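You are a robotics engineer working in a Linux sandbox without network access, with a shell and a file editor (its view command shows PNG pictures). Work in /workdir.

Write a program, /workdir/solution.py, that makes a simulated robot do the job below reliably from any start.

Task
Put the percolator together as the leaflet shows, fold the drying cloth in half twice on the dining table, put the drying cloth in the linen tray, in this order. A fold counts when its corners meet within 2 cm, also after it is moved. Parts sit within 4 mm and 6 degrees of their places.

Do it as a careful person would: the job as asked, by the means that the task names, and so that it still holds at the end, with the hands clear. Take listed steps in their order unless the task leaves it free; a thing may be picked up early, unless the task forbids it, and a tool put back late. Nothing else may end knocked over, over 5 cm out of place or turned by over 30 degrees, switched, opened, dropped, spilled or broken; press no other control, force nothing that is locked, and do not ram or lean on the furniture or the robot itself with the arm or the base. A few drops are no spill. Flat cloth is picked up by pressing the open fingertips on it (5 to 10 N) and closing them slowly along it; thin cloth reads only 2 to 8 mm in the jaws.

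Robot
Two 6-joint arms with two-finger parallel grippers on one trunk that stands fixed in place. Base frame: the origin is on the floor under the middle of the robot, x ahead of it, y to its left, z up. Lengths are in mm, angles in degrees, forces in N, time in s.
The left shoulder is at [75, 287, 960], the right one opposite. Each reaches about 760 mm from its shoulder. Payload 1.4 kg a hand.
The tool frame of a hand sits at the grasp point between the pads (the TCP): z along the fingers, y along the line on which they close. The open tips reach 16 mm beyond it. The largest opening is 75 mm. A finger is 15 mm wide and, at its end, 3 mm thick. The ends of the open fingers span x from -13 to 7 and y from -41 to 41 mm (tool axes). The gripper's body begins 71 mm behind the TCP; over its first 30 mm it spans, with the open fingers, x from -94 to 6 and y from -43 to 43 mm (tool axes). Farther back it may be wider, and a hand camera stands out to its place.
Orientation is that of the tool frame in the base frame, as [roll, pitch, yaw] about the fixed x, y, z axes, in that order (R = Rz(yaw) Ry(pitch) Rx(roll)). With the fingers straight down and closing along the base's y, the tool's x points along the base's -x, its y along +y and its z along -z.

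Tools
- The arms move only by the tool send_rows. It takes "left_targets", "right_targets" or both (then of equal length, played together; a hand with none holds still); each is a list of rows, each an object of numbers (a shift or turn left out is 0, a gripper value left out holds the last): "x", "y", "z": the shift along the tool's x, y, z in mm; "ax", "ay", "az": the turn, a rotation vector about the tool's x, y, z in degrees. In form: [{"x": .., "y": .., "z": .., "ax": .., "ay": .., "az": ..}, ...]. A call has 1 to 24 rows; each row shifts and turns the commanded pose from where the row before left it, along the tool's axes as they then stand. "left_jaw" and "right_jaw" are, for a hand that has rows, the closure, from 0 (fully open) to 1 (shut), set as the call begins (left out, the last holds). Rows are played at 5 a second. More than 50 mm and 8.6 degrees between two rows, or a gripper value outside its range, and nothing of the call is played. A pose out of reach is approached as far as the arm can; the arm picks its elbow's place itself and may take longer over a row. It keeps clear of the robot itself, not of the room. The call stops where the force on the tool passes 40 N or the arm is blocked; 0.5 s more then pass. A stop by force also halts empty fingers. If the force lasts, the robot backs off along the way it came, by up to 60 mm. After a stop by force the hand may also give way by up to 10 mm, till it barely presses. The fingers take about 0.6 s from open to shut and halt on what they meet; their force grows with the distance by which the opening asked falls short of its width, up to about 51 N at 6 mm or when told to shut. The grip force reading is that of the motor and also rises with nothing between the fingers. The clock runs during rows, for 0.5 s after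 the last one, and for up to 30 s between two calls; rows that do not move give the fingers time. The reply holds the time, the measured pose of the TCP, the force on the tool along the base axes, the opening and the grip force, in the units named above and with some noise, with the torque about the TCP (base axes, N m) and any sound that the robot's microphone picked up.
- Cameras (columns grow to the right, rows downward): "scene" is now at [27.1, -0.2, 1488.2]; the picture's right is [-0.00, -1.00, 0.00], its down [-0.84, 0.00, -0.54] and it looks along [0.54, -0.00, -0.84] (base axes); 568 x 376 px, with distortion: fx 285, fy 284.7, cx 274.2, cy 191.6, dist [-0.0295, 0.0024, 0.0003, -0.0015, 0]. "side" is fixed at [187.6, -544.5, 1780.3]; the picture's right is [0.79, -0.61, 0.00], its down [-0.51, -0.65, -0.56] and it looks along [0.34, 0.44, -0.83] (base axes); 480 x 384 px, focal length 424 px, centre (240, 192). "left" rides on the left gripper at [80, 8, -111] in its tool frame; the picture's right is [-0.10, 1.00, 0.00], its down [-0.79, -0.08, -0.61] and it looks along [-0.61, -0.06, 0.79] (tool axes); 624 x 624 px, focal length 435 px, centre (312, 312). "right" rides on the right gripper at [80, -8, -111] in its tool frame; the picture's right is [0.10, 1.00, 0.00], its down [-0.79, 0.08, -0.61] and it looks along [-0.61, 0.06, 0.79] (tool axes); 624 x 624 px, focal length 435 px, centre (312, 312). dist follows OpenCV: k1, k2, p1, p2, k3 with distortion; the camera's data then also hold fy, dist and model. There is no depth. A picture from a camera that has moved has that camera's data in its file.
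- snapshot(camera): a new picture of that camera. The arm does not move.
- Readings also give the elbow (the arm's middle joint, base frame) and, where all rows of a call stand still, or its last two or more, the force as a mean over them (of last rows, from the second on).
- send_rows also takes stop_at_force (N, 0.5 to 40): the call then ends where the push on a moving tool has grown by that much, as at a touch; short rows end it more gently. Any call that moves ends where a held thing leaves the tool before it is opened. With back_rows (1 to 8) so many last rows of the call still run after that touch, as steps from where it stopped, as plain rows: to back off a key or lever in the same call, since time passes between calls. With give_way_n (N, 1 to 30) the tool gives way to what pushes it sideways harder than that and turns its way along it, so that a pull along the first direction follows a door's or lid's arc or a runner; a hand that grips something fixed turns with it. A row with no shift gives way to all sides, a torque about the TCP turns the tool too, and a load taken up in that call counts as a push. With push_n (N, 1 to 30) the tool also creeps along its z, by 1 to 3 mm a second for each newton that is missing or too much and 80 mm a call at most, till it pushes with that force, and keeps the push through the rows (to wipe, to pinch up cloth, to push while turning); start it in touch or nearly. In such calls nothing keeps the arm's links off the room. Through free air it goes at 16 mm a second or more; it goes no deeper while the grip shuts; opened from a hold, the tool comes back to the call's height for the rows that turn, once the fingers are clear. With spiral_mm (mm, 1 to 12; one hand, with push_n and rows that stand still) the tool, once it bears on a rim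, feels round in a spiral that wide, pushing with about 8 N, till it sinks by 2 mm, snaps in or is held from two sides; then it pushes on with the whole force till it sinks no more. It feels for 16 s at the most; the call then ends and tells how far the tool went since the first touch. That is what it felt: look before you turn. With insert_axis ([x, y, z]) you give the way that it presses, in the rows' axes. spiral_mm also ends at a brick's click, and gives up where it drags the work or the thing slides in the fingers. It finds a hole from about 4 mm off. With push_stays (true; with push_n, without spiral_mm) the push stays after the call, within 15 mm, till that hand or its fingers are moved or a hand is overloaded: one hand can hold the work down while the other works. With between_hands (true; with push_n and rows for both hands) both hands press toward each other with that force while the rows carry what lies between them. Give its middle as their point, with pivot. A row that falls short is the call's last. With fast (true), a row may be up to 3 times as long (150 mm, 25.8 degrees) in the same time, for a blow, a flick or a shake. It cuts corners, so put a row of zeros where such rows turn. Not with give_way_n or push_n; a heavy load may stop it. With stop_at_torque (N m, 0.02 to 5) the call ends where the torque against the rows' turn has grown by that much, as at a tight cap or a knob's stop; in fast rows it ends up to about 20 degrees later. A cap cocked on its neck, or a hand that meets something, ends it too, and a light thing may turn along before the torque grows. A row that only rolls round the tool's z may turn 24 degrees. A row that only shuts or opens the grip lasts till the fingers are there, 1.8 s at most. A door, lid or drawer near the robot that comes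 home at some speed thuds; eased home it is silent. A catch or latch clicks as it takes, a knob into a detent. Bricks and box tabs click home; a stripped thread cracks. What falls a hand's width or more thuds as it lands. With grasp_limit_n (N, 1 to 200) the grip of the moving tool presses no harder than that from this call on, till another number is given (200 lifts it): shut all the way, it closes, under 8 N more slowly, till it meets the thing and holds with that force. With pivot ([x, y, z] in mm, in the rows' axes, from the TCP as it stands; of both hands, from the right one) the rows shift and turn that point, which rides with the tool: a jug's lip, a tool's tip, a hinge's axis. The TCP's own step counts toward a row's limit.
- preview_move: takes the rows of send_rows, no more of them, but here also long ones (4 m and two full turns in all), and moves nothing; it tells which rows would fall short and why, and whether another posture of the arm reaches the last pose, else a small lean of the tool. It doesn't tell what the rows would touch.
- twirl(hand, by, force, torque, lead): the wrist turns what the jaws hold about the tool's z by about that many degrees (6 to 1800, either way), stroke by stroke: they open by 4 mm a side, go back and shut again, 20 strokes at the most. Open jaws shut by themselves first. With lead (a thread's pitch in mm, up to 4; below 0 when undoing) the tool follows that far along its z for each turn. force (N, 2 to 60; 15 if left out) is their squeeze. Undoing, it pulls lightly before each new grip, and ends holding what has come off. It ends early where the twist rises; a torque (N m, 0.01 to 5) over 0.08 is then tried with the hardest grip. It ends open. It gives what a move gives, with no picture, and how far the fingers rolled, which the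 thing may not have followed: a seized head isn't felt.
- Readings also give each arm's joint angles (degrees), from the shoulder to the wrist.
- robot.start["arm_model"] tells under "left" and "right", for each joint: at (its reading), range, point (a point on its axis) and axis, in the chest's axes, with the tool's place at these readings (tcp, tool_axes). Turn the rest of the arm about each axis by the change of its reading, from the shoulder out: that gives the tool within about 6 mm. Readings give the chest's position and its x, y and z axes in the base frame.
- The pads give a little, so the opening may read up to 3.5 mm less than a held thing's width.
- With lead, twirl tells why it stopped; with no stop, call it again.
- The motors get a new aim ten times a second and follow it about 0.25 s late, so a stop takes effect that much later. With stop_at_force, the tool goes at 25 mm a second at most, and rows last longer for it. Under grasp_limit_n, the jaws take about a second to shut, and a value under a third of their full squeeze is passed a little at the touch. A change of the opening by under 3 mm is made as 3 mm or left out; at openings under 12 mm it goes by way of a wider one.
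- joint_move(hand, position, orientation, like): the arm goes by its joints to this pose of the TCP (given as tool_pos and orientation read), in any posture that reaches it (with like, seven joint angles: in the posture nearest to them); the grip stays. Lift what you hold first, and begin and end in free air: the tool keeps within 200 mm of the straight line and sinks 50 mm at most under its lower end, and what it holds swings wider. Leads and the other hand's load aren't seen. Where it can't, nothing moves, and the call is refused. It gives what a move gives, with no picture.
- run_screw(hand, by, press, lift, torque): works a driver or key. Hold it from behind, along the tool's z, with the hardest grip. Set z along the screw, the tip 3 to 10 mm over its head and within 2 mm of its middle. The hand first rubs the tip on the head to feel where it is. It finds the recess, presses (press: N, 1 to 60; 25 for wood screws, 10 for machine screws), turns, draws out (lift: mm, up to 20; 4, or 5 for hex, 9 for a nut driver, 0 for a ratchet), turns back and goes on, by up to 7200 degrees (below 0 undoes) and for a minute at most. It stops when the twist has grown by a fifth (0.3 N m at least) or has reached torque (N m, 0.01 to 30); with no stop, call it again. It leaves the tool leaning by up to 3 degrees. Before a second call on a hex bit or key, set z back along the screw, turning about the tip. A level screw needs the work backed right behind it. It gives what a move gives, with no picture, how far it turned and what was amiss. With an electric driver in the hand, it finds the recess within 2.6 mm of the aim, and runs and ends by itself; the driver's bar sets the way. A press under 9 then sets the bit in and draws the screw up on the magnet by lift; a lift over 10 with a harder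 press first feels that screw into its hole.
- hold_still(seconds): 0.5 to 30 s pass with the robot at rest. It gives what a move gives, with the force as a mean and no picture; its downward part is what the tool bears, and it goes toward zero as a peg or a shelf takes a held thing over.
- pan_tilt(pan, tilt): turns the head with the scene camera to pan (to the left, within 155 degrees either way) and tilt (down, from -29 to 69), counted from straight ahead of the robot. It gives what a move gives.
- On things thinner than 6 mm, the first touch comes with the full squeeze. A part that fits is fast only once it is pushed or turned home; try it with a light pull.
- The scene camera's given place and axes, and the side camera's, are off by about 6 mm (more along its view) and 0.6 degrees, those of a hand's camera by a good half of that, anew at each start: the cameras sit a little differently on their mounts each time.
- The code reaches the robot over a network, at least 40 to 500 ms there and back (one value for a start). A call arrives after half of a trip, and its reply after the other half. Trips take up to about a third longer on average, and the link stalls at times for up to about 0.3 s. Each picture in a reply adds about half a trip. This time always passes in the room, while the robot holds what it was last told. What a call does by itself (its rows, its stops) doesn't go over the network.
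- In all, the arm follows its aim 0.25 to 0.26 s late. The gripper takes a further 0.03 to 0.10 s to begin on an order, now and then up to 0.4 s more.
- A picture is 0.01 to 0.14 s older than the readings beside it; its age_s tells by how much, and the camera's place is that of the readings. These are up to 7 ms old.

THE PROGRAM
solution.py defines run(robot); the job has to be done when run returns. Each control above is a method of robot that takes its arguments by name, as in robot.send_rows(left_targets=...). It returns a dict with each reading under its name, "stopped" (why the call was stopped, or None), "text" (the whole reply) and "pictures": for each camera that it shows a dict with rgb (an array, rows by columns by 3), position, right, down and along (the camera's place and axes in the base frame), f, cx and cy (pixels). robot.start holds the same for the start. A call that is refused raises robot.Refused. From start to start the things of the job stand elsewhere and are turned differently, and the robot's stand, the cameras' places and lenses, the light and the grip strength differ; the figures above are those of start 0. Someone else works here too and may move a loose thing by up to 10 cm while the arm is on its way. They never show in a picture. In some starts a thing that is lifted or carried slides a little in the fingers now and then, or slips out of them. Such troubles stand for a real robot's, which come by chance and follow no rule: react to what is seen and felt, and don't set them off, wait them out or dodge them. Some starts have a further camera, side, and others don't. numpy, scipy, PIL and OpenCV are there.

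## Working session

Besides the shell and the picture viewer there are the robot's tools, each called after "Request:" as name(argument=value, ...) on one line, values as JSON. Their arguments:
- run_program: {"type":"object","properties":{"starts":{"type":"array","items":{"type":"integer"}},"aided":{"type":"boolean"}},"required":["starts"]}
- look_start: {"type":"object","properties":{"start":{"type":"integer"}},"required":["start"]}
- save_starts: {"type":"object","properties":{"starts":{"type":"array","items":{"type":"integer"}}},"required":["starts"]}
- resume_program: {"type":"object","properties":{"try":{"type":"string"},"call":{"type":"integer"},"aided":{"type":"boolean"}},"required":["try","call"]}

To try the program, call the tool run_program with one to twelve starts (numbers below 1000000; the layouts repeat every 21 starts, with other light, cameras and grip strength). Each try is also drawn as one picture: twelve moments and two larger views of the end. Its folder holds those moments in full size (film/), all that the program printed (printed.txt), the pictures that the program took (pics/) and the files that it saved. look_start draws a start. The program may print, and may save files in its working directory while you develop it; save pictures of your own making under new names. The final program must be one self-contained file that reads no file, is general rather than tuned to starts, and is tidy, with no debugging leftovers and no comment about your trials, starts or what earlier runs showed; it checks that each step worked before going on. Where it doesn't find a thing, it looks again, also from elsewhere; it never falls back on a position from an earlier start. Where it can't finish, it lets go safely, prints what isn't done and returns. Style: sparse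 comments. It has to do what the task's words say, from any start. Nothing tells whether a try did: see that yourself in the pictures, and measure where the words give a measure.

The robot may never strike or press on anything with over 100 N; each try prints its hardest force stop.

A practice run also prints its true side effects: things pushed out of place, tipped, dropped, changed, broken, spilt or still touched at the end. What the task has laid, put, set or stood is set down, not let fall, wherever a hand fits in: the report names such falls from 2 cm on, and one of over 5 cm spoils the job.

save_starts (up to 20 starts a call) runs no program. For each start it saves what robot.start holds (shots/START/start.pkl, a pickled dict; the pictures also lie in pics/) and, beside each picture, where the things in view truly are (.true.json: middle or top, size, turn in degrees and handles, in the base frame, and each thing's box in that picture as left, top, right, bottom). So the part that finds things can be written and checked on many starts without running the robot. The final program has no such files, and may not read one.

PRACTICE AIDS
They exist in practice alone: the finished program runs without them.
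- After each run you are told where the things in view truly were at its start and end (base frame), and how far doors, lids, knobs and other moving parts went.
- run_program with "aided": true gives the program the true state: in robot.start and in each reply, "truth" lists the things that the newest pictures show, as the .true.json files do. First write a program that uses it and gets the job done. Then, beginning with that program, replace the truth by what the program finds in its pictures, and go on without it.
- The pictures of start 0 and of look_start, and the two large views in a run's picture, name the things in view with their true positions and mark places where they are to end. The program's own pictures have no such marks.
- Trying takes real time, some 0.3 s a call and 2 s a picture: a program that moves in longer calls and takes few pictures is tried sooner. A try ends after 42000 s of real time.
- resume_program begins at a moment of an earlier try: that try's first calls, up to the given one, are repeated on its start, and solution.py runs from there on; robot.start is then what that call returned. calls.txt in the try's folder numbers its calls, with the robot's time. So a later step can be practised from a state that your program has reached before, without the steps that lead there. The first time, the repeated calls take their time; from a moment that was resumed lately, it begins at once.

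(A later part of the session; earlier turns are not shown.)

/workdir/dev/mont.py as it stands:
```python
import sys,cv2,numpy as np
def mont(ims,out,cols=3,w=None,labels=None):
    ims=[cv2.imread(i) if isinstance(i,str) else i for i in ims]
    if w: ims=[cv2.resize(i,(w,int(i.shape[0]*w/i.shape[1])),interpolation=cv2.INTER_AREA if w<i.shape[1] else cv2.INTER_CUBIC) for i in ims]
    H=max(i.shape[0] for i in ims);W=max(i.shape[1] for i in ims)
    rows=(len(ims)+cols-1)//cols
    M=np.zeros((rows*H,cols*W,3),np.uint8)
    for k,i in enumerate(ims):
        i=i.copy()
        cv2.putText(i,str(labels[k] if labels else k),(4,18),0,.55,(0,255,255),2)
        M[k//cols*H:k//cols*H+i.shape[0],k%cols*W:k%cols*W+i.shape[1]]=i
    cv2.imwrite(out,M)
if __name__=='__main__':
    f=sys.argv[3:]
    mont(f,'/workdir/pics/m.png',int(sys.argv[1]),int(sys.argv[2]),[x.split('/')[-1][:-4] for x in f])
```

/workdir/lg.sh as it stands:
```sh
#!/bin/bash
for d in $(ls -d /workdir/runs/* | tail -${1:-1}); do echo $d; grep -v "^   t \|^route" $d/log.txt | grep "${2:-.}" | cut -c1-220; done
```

Request:
resume_program(try="020_start2", call=62, aided=true)

```text
start 2: the program ran to its end; ended at 125 s after 46 calls; force stops 0; side effects: drying towel is still touched; picture: runs/027_start2/film.png
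truly, at the start (base frame, mm): coffee pot middle [456.0, -267.0, 807.0], turned -1.0 degrees; pump stem middle [338.0, -400.0, 815.0], turned 165.0 degrees; copper spring middle [645.0, -360.0, 760.0], turned 36.0 degrees; coffee filter cup middle [234.0, -426.0, 770.0], turned -76.0 degrees; spreader plate middle [266.0, -219.0, 757.0], turned 1.0 degrees; coffee pot lid middle [470.0, -401.0, 773.0], turned -155.0 degrees; amber knob middle [236.0, -337.0, 765.0], turned 2.0 degrees; drying cloth middle [375.0, 41.0, 751.0], its own corners [[226.0, -164.0, 751.0], [508.0, -166.0, 751.0], [517.0, 237.0, 751.0], [235.0, 239.0, 751.0]], 100% lying open; dining table top [471.0, 30.0, 750.0], turned -90.0 degrees; linen tray top [417.0, 411.0, 757.0], turned -99.0 degrees; leaflet middle [666.0, 38.0, 883.0], turned -87.0 degrees
truly, at the end (base frame, mm): coffee pot middle [456.0, -267.0, 807.0], turned -1.0 degrees; pump stem middle [338.0, -400.0, 815.0], turned 165.0 degrees; copper spring middle [645.0, -360.0, 760.0], turned 36.0 degrees; coffee filter cup middle [234.0, -426.0, 770.0], turned -76.0 degrees; spreader plate middle [266.0, -219.0, 757.0], turned 1.0 degrees; coffee pot lid middle [470.0, -401.0, 773.0], turned -155.0 degrees; amber knob middle [236.0, -337.0, 765.0], turned 2.0 degrees; drying cloth middle [382.0, 35.0, 757.0], its own corners [[444.0, -107.0, 783.0], [439.0, -103.0, 795.0], [458.0, 198.0, 753.0], [456.0, 195.0, 751.0]], 46% lying open; dining table top [471.0, 30.0, 750.0], turned -90.0 degrees; linen tray middle [417.0, 411.0, 765.0], turned -99.0 degrees; leaflet middle [666.0, 38.0, 883.0], turned -87.0 degrees
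```

```bash
cd /workdir && ./lg.sh 2; cat > dev/hc.py <<'EOF'
import cv2,sys; sys.path.insert(0,'/workdir/dev')
from mont import mont
fs=sys.argv[2:]; mont([cv2.imread(f)[130:410,170:470] for f in fs],'/workdir/pics/m.png',int(sys.argv[1]),None,[f.split('/')[-1][:-4] for f in fs])
EOF
a=runs/026_start2/pics; b=runs/027_start2/pics; python3 dev/hc.py 5 $(ls $a/*right.png | tail -4) $(ls $a/*left.png | tail -1) $(ls $b/*right.png | tail -4) $(ls $b/*left.png | tail -1)
```

```text
/workdir/runs/026_start2
PAR {'depth': 38, 'lay': 2, 'F': 7}
CLOTH  [[440, -168, 751], [438, -162, 753], [448, 238, 753], [447, 235, 751]] 0.52 768.0
  pressed [ 1.1  -0.05 -0.07] [-0.7 -1.5  5.8]
  step 41.2 40.8 [ 0.92 -0.51 -0.07] [ 0.4 -1.1  6.9] 92.7
  step 34.4 33.9 [ 0.68 -1.06 -0.24] [-0.7 -1.2  7.7] 93.6
  step 27.6 25.8 [ 0.19 -1.12  0.  ] [-0.6 -2.   8.1] 95.0
  step 20.8 21.0 [ 0.44 -0.18  0.08] [ 0.8 -2.2  8. ] 96.2
  step 14.0 13.5 [ 0.22 -0.06  0.13] [ 1.  -3.3  8.2] 97.3
  step 0 2.7 [0.43 2.88 2.37] [-0.3 -1.4  8.7] 99.1
CLOTH pinched [[439, -129, 752], [427, -134, 778], [448, 234, 753], [448, 230, 751]] 0.5 778.0
CLOTH lifted [[433, -110, 788], [422, -115, 815], [448, 234, 753], [448, 231, 751]] 0.48 815.0
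CLOTH  [[433, -110, 788], [422, -115, 815], [448, 234, 753], [448, 231, 751]] 0.48 815.0
CLOTH pressed 425.4 201.7 754.4 [[433, -110, 788], [422, -115, 815], [449, 234, 753], [448, 230, 751]] 0.48 815.0
RUB 7 [ 2.  7. -0.] [[0, 0], [0, 0], [1, 4], [1, 5]] [ 0.1 -2.1  7.3]
RUB 7 [-1. -9. -0.] [[0, 0], [0, 0], [0, -5], [1, -5]] [-0.7  1.4  8.1]
RUB 7 [  1. -30.   0.] [[0, 0], [0, 0], [2, -31], [1, -30]] [1.2 2.1 7.3]
/workdir/runs/027_start2
PAR {'depth': 52, 'lay': 3, 'F': 12}
CLOTH  [[440, -168, 751], [438, -162, 753], [448, 238, 753], [447, 235, 751]] 0.52 768.0
  pressed [ 1.76  0.63 -0.63] [-2.4 -1.2  9.5]
  step 55.14 55.2 [ 0.87 -4.03 -1.08] [-0.7 -1.6 10.9] 93.8
  step 48.29 46.8 [ 0.82 -6.05 -1.15] [ 0.  -3.1 12.8] 95.5
  step 41.43 39.0 [  0.32 -10.2    2.15] [ 1.5 -0.2  0. ] 96.6
  step 34.57 33.9 [ 1.37 -7.41 -0.77] [-0.6 -4.2  7.7] 98.2
  step 27.71 26.1 [ 1.42 -5.11 -0.67] [-0.5 -3.4 10.9] 99.7
  step 20.86 19.2 [ 1.79 -3.55 -0.58] [ 0.2 -5.1  9.9] 101.6
  step 14.0 13.2 [ 1.84 -9.38  2.55] [ 1.4 -0.3  0.7] 102.8
  step 0 10.5 [ 3.65 -2.42  0.23] [-1.3 -3.8 11. ] 105.2
CLOTH pinched [[446, -133, 752], [441, -129, 761], [451, 228, 753], [451, 224, 751]] 0.5 778.0
CLOTH lifted [[443, -108, 783], [439, -103, 794], [451, 228, 753], [451, 224, 751]] 0.48 806.0
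CLOTH  [[443, -108, 783], [439, -103, 794], [451, 228, 753], [451, 224, 751]] 0.48 806.0
CLOTH pressed 425.3 195.3 753.7 [[443, -107, 783], [439, -103, 795], [451, 228, 753], [451, 224, 751]] 0.47 806.0
RUB 12 [ 1.  3. -0.] [[0, 0], [0, 0], [0, 0], [0, 0]] [-0.1 -2.4 13.2]
RUB 12 [-1. -5. -0.] [[0, 0], [0, 0], [0, 0], [0, 0]] [-1.2  2.4 12.4]
RUB 12 [  3. -26.   0.] [[1, 0], [0, 0], [5, -28], [4, -27]] [ 0.1  2.9 11.4]
```

View /workdir/pics/m.png

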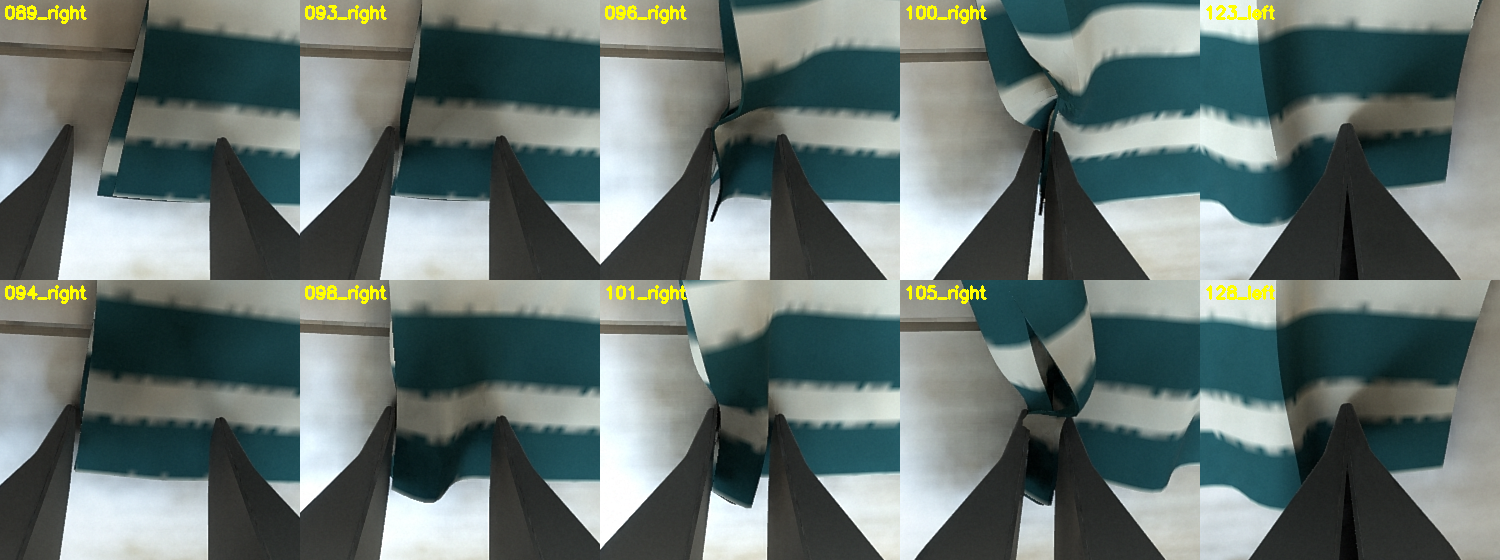

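```bash
cd /workdir && ls && ls dev dev/src && wc -l dev/src/*.py dev/*.py
```

```text
dev
lg.sh
pics
runs
shots
solution.py
start0
tt.py
dev:
ba.pkl
base0.py
build.py
cams0.pkl
cams_0.pkl
cams_1.pkl
cams_11.pkl
cams_19.pkl
cams_2.pkl
cams_3.pkl
cams_4.pkl
cams_7.pkl
cv.py
e1.py
e2.py
e3.py
e4.py
e5.py
f1.py
f2.py
f3.py
f4.py
f5.py
f6.py
f7.py
f8.py
g1.py
g2.py
hc.py
kin.py
lib.py
mont.py
ortho.py
queue.json
rv.sh
src
t1.py
t2.py
t3.py
vis0.py
x1.py
x2.py
x3.py
x4.py
x_aid.py
x_cl.py

dev/src:
a_core.py
a_debug.py
b_vision.py
c_room.py
d_drive.py
f_assemble.py
  207 dev/src/a_core.py
   13 dev/src/a_debug.py
  317 dev/src/b_vision.py
  123 dev/src/c_room.py
  102 dev/src/d_drive.py
  120 dev/src/f_assemble.py
   31 dev/base0.py
    5 dev/build.py
   10 dev/cv.py
    9 dev/e1.py
   12 dev/e2.py
   22 dev/e3.py
   19 dev/e4.py
   21 dev/e5.py
   19 dev/f1.py
   24 dev/f2.py
   45 dev/f3.py
   48 dev/f4.py
   53 dev/f5.py
   14 dev/f6.py
   51 dev/f7.py
   27 dev/f8.py
   16 dev/g1.py
   16 dev/g2.py
    3 dev/hc.py
   40 dev/kin.py
   19 dev/lib.py
   15 dev/mont.py
   14 dev/ortho.py
   17 dev/t1.py
   23 dev/t2.py
   12 dev/t3.py
  127 dev/vis0.py
   12 dev/x1.py
   18 dev/x2.py
   31 dev/x3.py
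    6 dev/x4.py
   13 dev/x_aid.py
   96 dev/x_cl.py
 1770 total
```

```bash
cd /workdir && cat dev/src/a_core.py dev/src/a_debug.py dev/src/d_drive.py
```

```text
"""Put the percolator together, fold the drying cloth twice and lay it in the linen tray."""
import itertools

import cv2
import numpy as np
from scipy.ndimage import distance_transform_edt
from scipy.spatial.transform import Rotation

TABLE = 750.0
EYE = np.eye(3)
UP = EYE[2]
DEG = np.pi / 180


class Trouble(Exception):
    """A step has failed."""


def rot(vector):
    return Rotation.from_rotvec(np.reshape(vector, (-1, 3))).as_matrix().reshape(np.shape(vector) + (3,))


def rotvec(matrix):
    return Rotation.from_matrix(np.reshape(matrix, (-1, 3, 3))).as_rotvec().reshape(np.shape(matrix)[:-1])


def norm(v):
    return np.linalg.norm(v, axis=-1)


def unit(v):
    return v / (norm(v)[..., None] + 1e-12)


def skew(v):
    return np.cross(EYE, v)


def heading(v):
    return np.arctan2(v[..., 1], v[..., 0]) / DEG


def level(yaw):
    return np.array([np.cos(yaw * DEG), np.sin(yaw * DEG), 0.0])


def facing(yaw, pitch, spin=0.0):
    """Tool axes with the fingers leaning out from straight down by pitch, toward yaw."""
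    turns = [rot(np.multiply.outer(angle, axis) * DEG) for angle, axis in ((yaw, UP), (180.0 - pitch, EYE[1]), (spin, UP))]
    return turns[0] @ turns[1] @ turns[2]


def twists(point, axes):
    """Twists (v, w) of shifts along, and of turns about, three axes through a point."""
    return np.block([[axes, skew(point) @ axes], [np.zeros((3, 3)), axes]])


class Belief:
    """One Gaussian over all that is uncertain: arm errors, camera errors and the places of things."""

    def __init__(self):
        self.mean, self.cov, self.index = np.zeros(0), np.zeros((0, 0)), {}

    def __getitem__(self, name):
        return self.mean[self.index[name]]

    def reset(self, name, mean, spread):
        if name not in self.index:
            self.index[name] = slice(len(self.mean), len(self.mean) + len(spread))
            self.mean, self.cov = np.pad(self.mean, (0, len(spread))), np.pad(self.cov, (0, len(spread)))
        i = self.index[name]
        self.mean[i] = mean
        self.cov[i, :] = self.cov[:, i] = 0
        self.loosen(name, spread)

    def loosen(self, name, spread):
        i = self.index[name]
        self.cov[i, i] += np.diag(np.square(spread))

    def place(self, name, block):
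        """Widen the derivatives by one block to derivatives by the whole state."""
        whole = np.zeros((len(block), len(self.mean)))
        whole[:, self.index[name]] = block
        return whole

    def save(self):
        return self.mean.copy(), self.cov.copy()

    def restore(self, saved):
        self.mean, self.cov = saved[0].copy(), saved[1].copy()

    def update(self, prior, rows, misses):
        """One Gauss-Newton step from the prior; rows and misses are in standard deviations."""
        mean, cov = prior
        basis, rows = np.linalg.qr(rows)
        misses = basis.T @ misses + rows @ (self.mean - mean)
        gain = np.linalg.solve(rows @ cov @ rows.T + np.eye(len(rows)), rows @ cov).T
        keep = np.eye(len(mean)) - gain @ rows
        self.mean, self.cov = mean + gain @ misses, keep @ cov @ keep.T + gain @ gain.T


class Arm:
    """Kinematics of one arm, and where its tool truly is."""

    JOINTS = [0, 1, 3, 4, 5, 6]
    MASSES = np.triu(np.tile([1.2, 1.0, 0.4, 0.4, 0.7], (5, 1)))
    ERRORS = np.r_[np.array([0.4, 0.15, 0.5, 1.4, 1.2, 1.7]) * DEG,      # zero points
                   np.array([0.06, 0.05, 0.3, 0.5, 0.3]) * DEG,          # sag per N m
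                   np.full(5, 0.2 * DEG),                                # backlash
                   4.5, 4.5, 4.0, 0.6 * DEG, 0.7 * DEG,                  # place of the base
                   0.6, 0.6, 0.6]                                        # link lengths
    PLAY = np.r_[np.array([0.09, 0.015, 0.025, 0.04, 0.07, 0.04]) * DEG, 0.2, 0.2, 0.2]

    def __init__(self, side, start, belief):
        self.side, self.belief = side, belief
        self.mirror = 1 if side == "right" else -1
        model, chest = start["arm_model"][side], np.array(start["chest position"])
        self.zero = np.array(model["at"])[self.JOINTS] * DEG
        self.limits = (np.array(model["range"])[self.JOINTS] + [[3, -3], [3, -3], [12, -3], [3, -3], [4, -4], [4, -4]]).T * DEG
        self.points = np.array(model["point"])[self.JOINTS] + chest
        self.axes = unit(np.array(model["axis"])[self.JOINTS])
        self.skews = [skew(axis) for axis in self.axes]
        self.tcp = np.array(model["tcp"]) + chest
        self.tcp_axes = rot(rotvec(np.array(model["tool_axes"]).T))
        self.base = self.points[0]
        self.read(start)
        p, R = picture_pose(start["pictures"][side])
        self.mount = (p - self.p) @ self.R, self.R.T @ R
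        self.aim, self.load = (self.p, self.R), None
        belief.reset(side, 0, self.ERRORS)
        belief.reset(side + " play", 0, self.PLAY)
        belief.reset(side + " mount", 0, [4, 3.5, 4.5] + [0.35 * DEG] * 3)

    def read(self, reply):
        self.p = np.array(reply[self.side + "_tool_pos"])
        self.R = Rotation.from_euler("xyz", reply[self.side + "_orientation"], degrees=True).as_matrix()
        self.q = np.array(reply[self.side + "_joint angles"])[self.JOINTS] * DEG
        self.width = reply[self.side + "_gripper_width"]
        self.force = np.array(reply[self.side + "_ft_force"])
        self.basis = self.error_basis(*self.chain(self.q))

    def chain(self, q):
        """Tool place, tool axes, joint axes and joint points for a batch of joint angles."""
        R, shift, axes, points = np.broadcast_to(EYE, q.shape[:-1] + (3, 3)), 0, [], []
        for i, K in enumerate(self.skews):
            axes.append(R @ self.axes[i])
            points.append(R @ self.points[i] + shift)
            angle = (q[..., i] - self.zero[i])[..., None, None]
            R = R @ (EYE + np.sin(angle) * K + (1 - np.cos(angle)) * (K @ K))
            shift = points[-1] - R @ self.points[i]
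        return R @ self.tcp + shift, R @ self.tcp_axes, np.stack(axes, -2), np.stack(points, -2)

    def error_basis(self, p, R, axes, points):
        """Twists of the tool per unit of each arm error, and per unit of play."""
        joints = np.concatenate([np.cross(points, axes), axes], -1)
        centres = np.concatenate([(points[..., 1:3, :] + points[..., 2:4, :]) / 2, points[..., 4:, :],
                                  (p + R @ [-40, 0, -90])[..., None, :]], -2)
        levers = self.MASSES @ centres - self.MASSES.sum(1)[:, None] * points[..., 1:, :]
        torque = -0.00981 * np.cross(axes[..., 1:, :], levers)[..., 2:]
        links = unit(np.diff(points[..., 1:5, :], axis=-2)) @ np.eye(3, 6)
        base = np.broadcast_to(twists(self.base, EYE).T, joints.shape)
        loaded = joints[..., 1:, :]
        return (np.concatenate([joints, loaded * torque, loaded * np.tanh(torque / 0.05), base[..., :5, :], links], -2),
                np.concatenate([joints, base[..., :3, :]], -2))

    def corrected(self, p, R, basis):
        twist = self.belief[self.side] @ basis[0] + self.belief[self.side + " play"] @ basis[1]
        return p + twist[..., :3] + np.cross(twist[..., 3:], p), rot(twist[..., 3:]) @ R

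    def pose(self):
        return self.corrected(self.p, self.R, self.basis)

    def twist(self):
        return self.belief.place(self.side, self.basis[0].T) + self.belief.place(self.side + " play", self.basis[1].T)

    def true_chain(self, q):
        chain = self.chain(q)
        return self.corrected(*chain[:2], self.error_basis(*chain)) + chain[2:]

    def solve(self, p, R, lever=200.0):
        """Joint angles for a batch of true poses, and by how much they miss; a short lever lets the tool lean."""
        p, R = np.broadcast_arrays(np.asarray(p, float)[..., None], R)
        p = p[..., 0]
        q = np.zeros(p.shape[:-1] + (6,)) + np.array([0, 30, 90, 45, 90, 0]) * DEG
        q[..., 0] = heading(p - 150 * R[..., 2] - self.base) * DEG * self.axes[0, 2]
        for k in range(24):
            p0, R0, axes, points = self.true_chain(q) if k > 5 else self.chain(q)
            miss = np.concatenate([p - p0, lever * rotvec(R @ R0.swapaxes(-1, -2))], -1)[..., None]
            if k > 5 and np.abs(miss).max() < 0.03:
                break
            J = np.concatenate([np.cross(axes, p0[..., None, :] - points), lever * axes], -1)
            pull = (J @ miss)[..., 0]
            J = J * ~((q <= self.limits[0]) & (pull < 0) | (q >= self.limits[1]) & (pull > 0))[..., None]
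            step = np.linalg.solve(J @ J.swapaxes(-1, -2) + 100 * np.eye(6), J @ miss)[..., 0]
            q = np.clip(q + step / np.maximum(1, np.abs(step).max(-1, keepdims=True) / 0.35), *self.limits)
        return q, norm(miss[..., 0])

    def reading_for(self, p, R):
        """What the readings say when the tool is truly at these poses."""
        chain = self.chain(self.solve(p, R)[0])
        true_p, true_R = self.corrected(*chain[:2], self.error_basis(*chain))
        return p + chain[0] - true_p, chain[1] @ true_R.swapaxes(-1, -2) @ R


def picture_pose(picture):
    axes = np.array([picture["right"], picture["down"], picture["along"]], float).T
    return np.array(picture["position"], float), rot(rotvec(axes))
np.set_printoptions(suppress=True,precision=2,linewidth=200,legacy='1.25')  #D
_LOG=[None,0]  #D
def LOG(*a,level=1):  #D
    if _LOG[0] is None: _LOG[0]=open('log.txt','a')  #D
    print(*[round(float(x),2) if isinstance(x,(float,np.floating)) else (' '.join(str(y) for y in x) if isinstance(x,tuple) else x) for x in a],file=_LOG[0],flush=True)  #D
def SHOW(job,view,parts,matches):  #D
    im=view.rgb[...,::-1].copy()  #D
    for b in parts:  #D
        if b.known:  #D
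            o=Outline(view,b,job.covers(view))  #D
            for x in (o.projected()[0] if len(o.points) else []): cv2.circle(im,tuple(np.int32(x*16)),6,(0,0,255) if (matches.get(b.name) or 0)>MATCH else (255,0,255),-1,shift=4)  #D
    _LOG[1]+=1; cv2.imwrite(f'v{_LOG[1]:03d}.jpg',im,[1,92])  #D
    LOG(f'  v{_LOG[1]}',view.name,' '.join(f'{k}:{v:.2f}' for k,v in matches.items() if v is not None))  #D


def between(start, goal, step, turn=7.5):
    """Poses along the straight way to the goal, at most a step and a turn apart."""
    swing = rotvec(goal[1] @ start[1].T)
    count = int(max(norm(goal[0] - start[0]) / step, norm(swing) / DEG / turn)) + 1
    return [(start[0] + (goal[0] - start[0]) * k / count, rot(swing * k / count) @ start[1]) for k in range(1, count + 1)]


class Driver:
    """Moves the arms in true coordinates and takes the pictures."""

    def __init__(self, robot):
        self.robot, self.belief = robot, Belief()
        self.room = Room(self.belief)
        self.room.arms = self.arms = {side: Arm(side, robot.start, self.belief) for side in ("left", "right")}
        self.left, self.right, self.parts = self.arms["left"], self.arms["right"], self.room.parts
        self.fingers = {side: Fingers(arm) for side, arm in self.arms.items()}

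    def take(self, reply):
        for arm in self.arms.values():
            arm.read(reply)
            if reply["stopped"] or norm(arm.aim[0] - arm.p) > 10 or norm(rotvec(arm.aim[1] @ arm.R.T)) > 3 * DEG:
                arm.aim = arm.p, arm.R
        self.reply = reply  #D
        LOG("   t", reply["time"], reply["stopped"] or "", *[(a.side[0], a.pose()[0].round(1), a.force, a.width) for a in self.busy], level=2)  #D
        return reply["stopped"]

    def play(self, paths, rest=1, **options):
        """Send the arms through these poses, given as the readings count; says why they stopped, if they did."""
        count, rows = max(map(len, paths.values())) + rest, {}
        self.busy = list(paths)  #D
        for arm, path in paths.items():
            path = [arm.aim] + list(path)
            path += path[-1:] * (count + 1 - len(path))
            rows[arm] = [(dict(zip(("x", "y", "z", "ax", "ay", "az"),
                                   map(float, np.r_[(b[0] - a[0]) @ a[1], rotvec(a[1].T @ b[1]) / DEG]))), b)
                         for a, b in zip(path, path[1:])]
        for k in range(0, count, 24):
            for arm in rows:
                arm.aim = rows[arm][k:k + 24][-1][1]
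            targets = {arm.side + "_targets": [row for row, _ in rows[arm][k:k + 24]] for arm in rows}
            stopped = self.take(self.robot.send_rows(**targets, **options))
            if stopped:
                return stopped
        return None

    def glide(self, arm, p, R, step=30.0, **options):
        """Straight to a true pose."""
        return self.play({arm: between(arm.aim, arm.reading_for(p, R), step)}, **options)

    def nudge(self, arm, shift, turn=np.zeros(3), step=20.0, **options):
        """Move by this much from where the tool has got to."""
        arm.aim = arm.p, arm.R
        return self.play({arm: between(arm.aim, (arm.p + shift, rot(turn) @ arm.R), step)}, **options)

    def settle(self, arm, p, R, within=1.0, tries=4):
        for _ in range(tries):
            now_p, now_R = arm.pose()
            turn = rotvec(R @ now_R.T)
            if norm(p - now_p) < within and norm(turn) < within * DEG or self.nudge(arm, p - now_p, turn):
                return

    def travel(self, arm, p, R, lever=200.0):
        """To a true pose by a clear way."""
        self.follow(arm, self.room.route(arm, arm.solve(p, R, lever)[0]))

    def follow(self, arm, qs):
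        poses, path, step = list(zip(*arm.chain(qs)[:2])), [arm.aim], 32 if arm.load else 45
        for pose, after in zip(poses, poses[1:] + [None]):
            if after is None or len(between(path[-1], after, step)) > 1:
                path += between(path[-1], pose, step + 3, 8.3)
        stopped = self.play({arm: path[1:]})
        if stopped:
            raise Trouble(f"the {arm.side} arm was stopped on its way: {stopped}")

    def jaws(self, arm, width, rest=3, **options):
        return self.play({arm: []}, rest, **{arm.side + "_jaw": float(np.clip(1 - width / 75, 0, 1))}, **options)

    def view(self, camera):
        picture = self.robot.snapshot(camera=camera)["pictures"][camera]
        return View(picture, camera, self.belief, self.arms.get(camera))

    def covers(self, view):
        return [part for part in self.parts.values() if part.known] + ([self.fingers[view.name]] if view.arm else [])

    def look(self, arm, *names):
        """Fit the named parts, or all, to a new picture of this hand."""
        view = self.view(arm.side)
        parts = [self.parts[name] for name in names or ("pot", "lid", "cup", "plate", "stem", "knob", "spring")]
        matches = track(view, [part for part in parts if part.known], self.covers(view))
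        SHOW(self, view, parts, matches)  #D
        return matches

    def calibrate(self, arm, widths=(75, 48, 24)):
        """Find how the hand's camera sits, from its own fingers."""
        for width in widths:
            if abs(arm.width - width) > 3:
                self.jaws(arm, width, rest=5)
            view = self.view(arm.side)
            match = track(view, [self.fingers[arm.side]], [])
            LOG("calibrate", arm.side, match, self.belief[arm.side + " mount"])  #D
```

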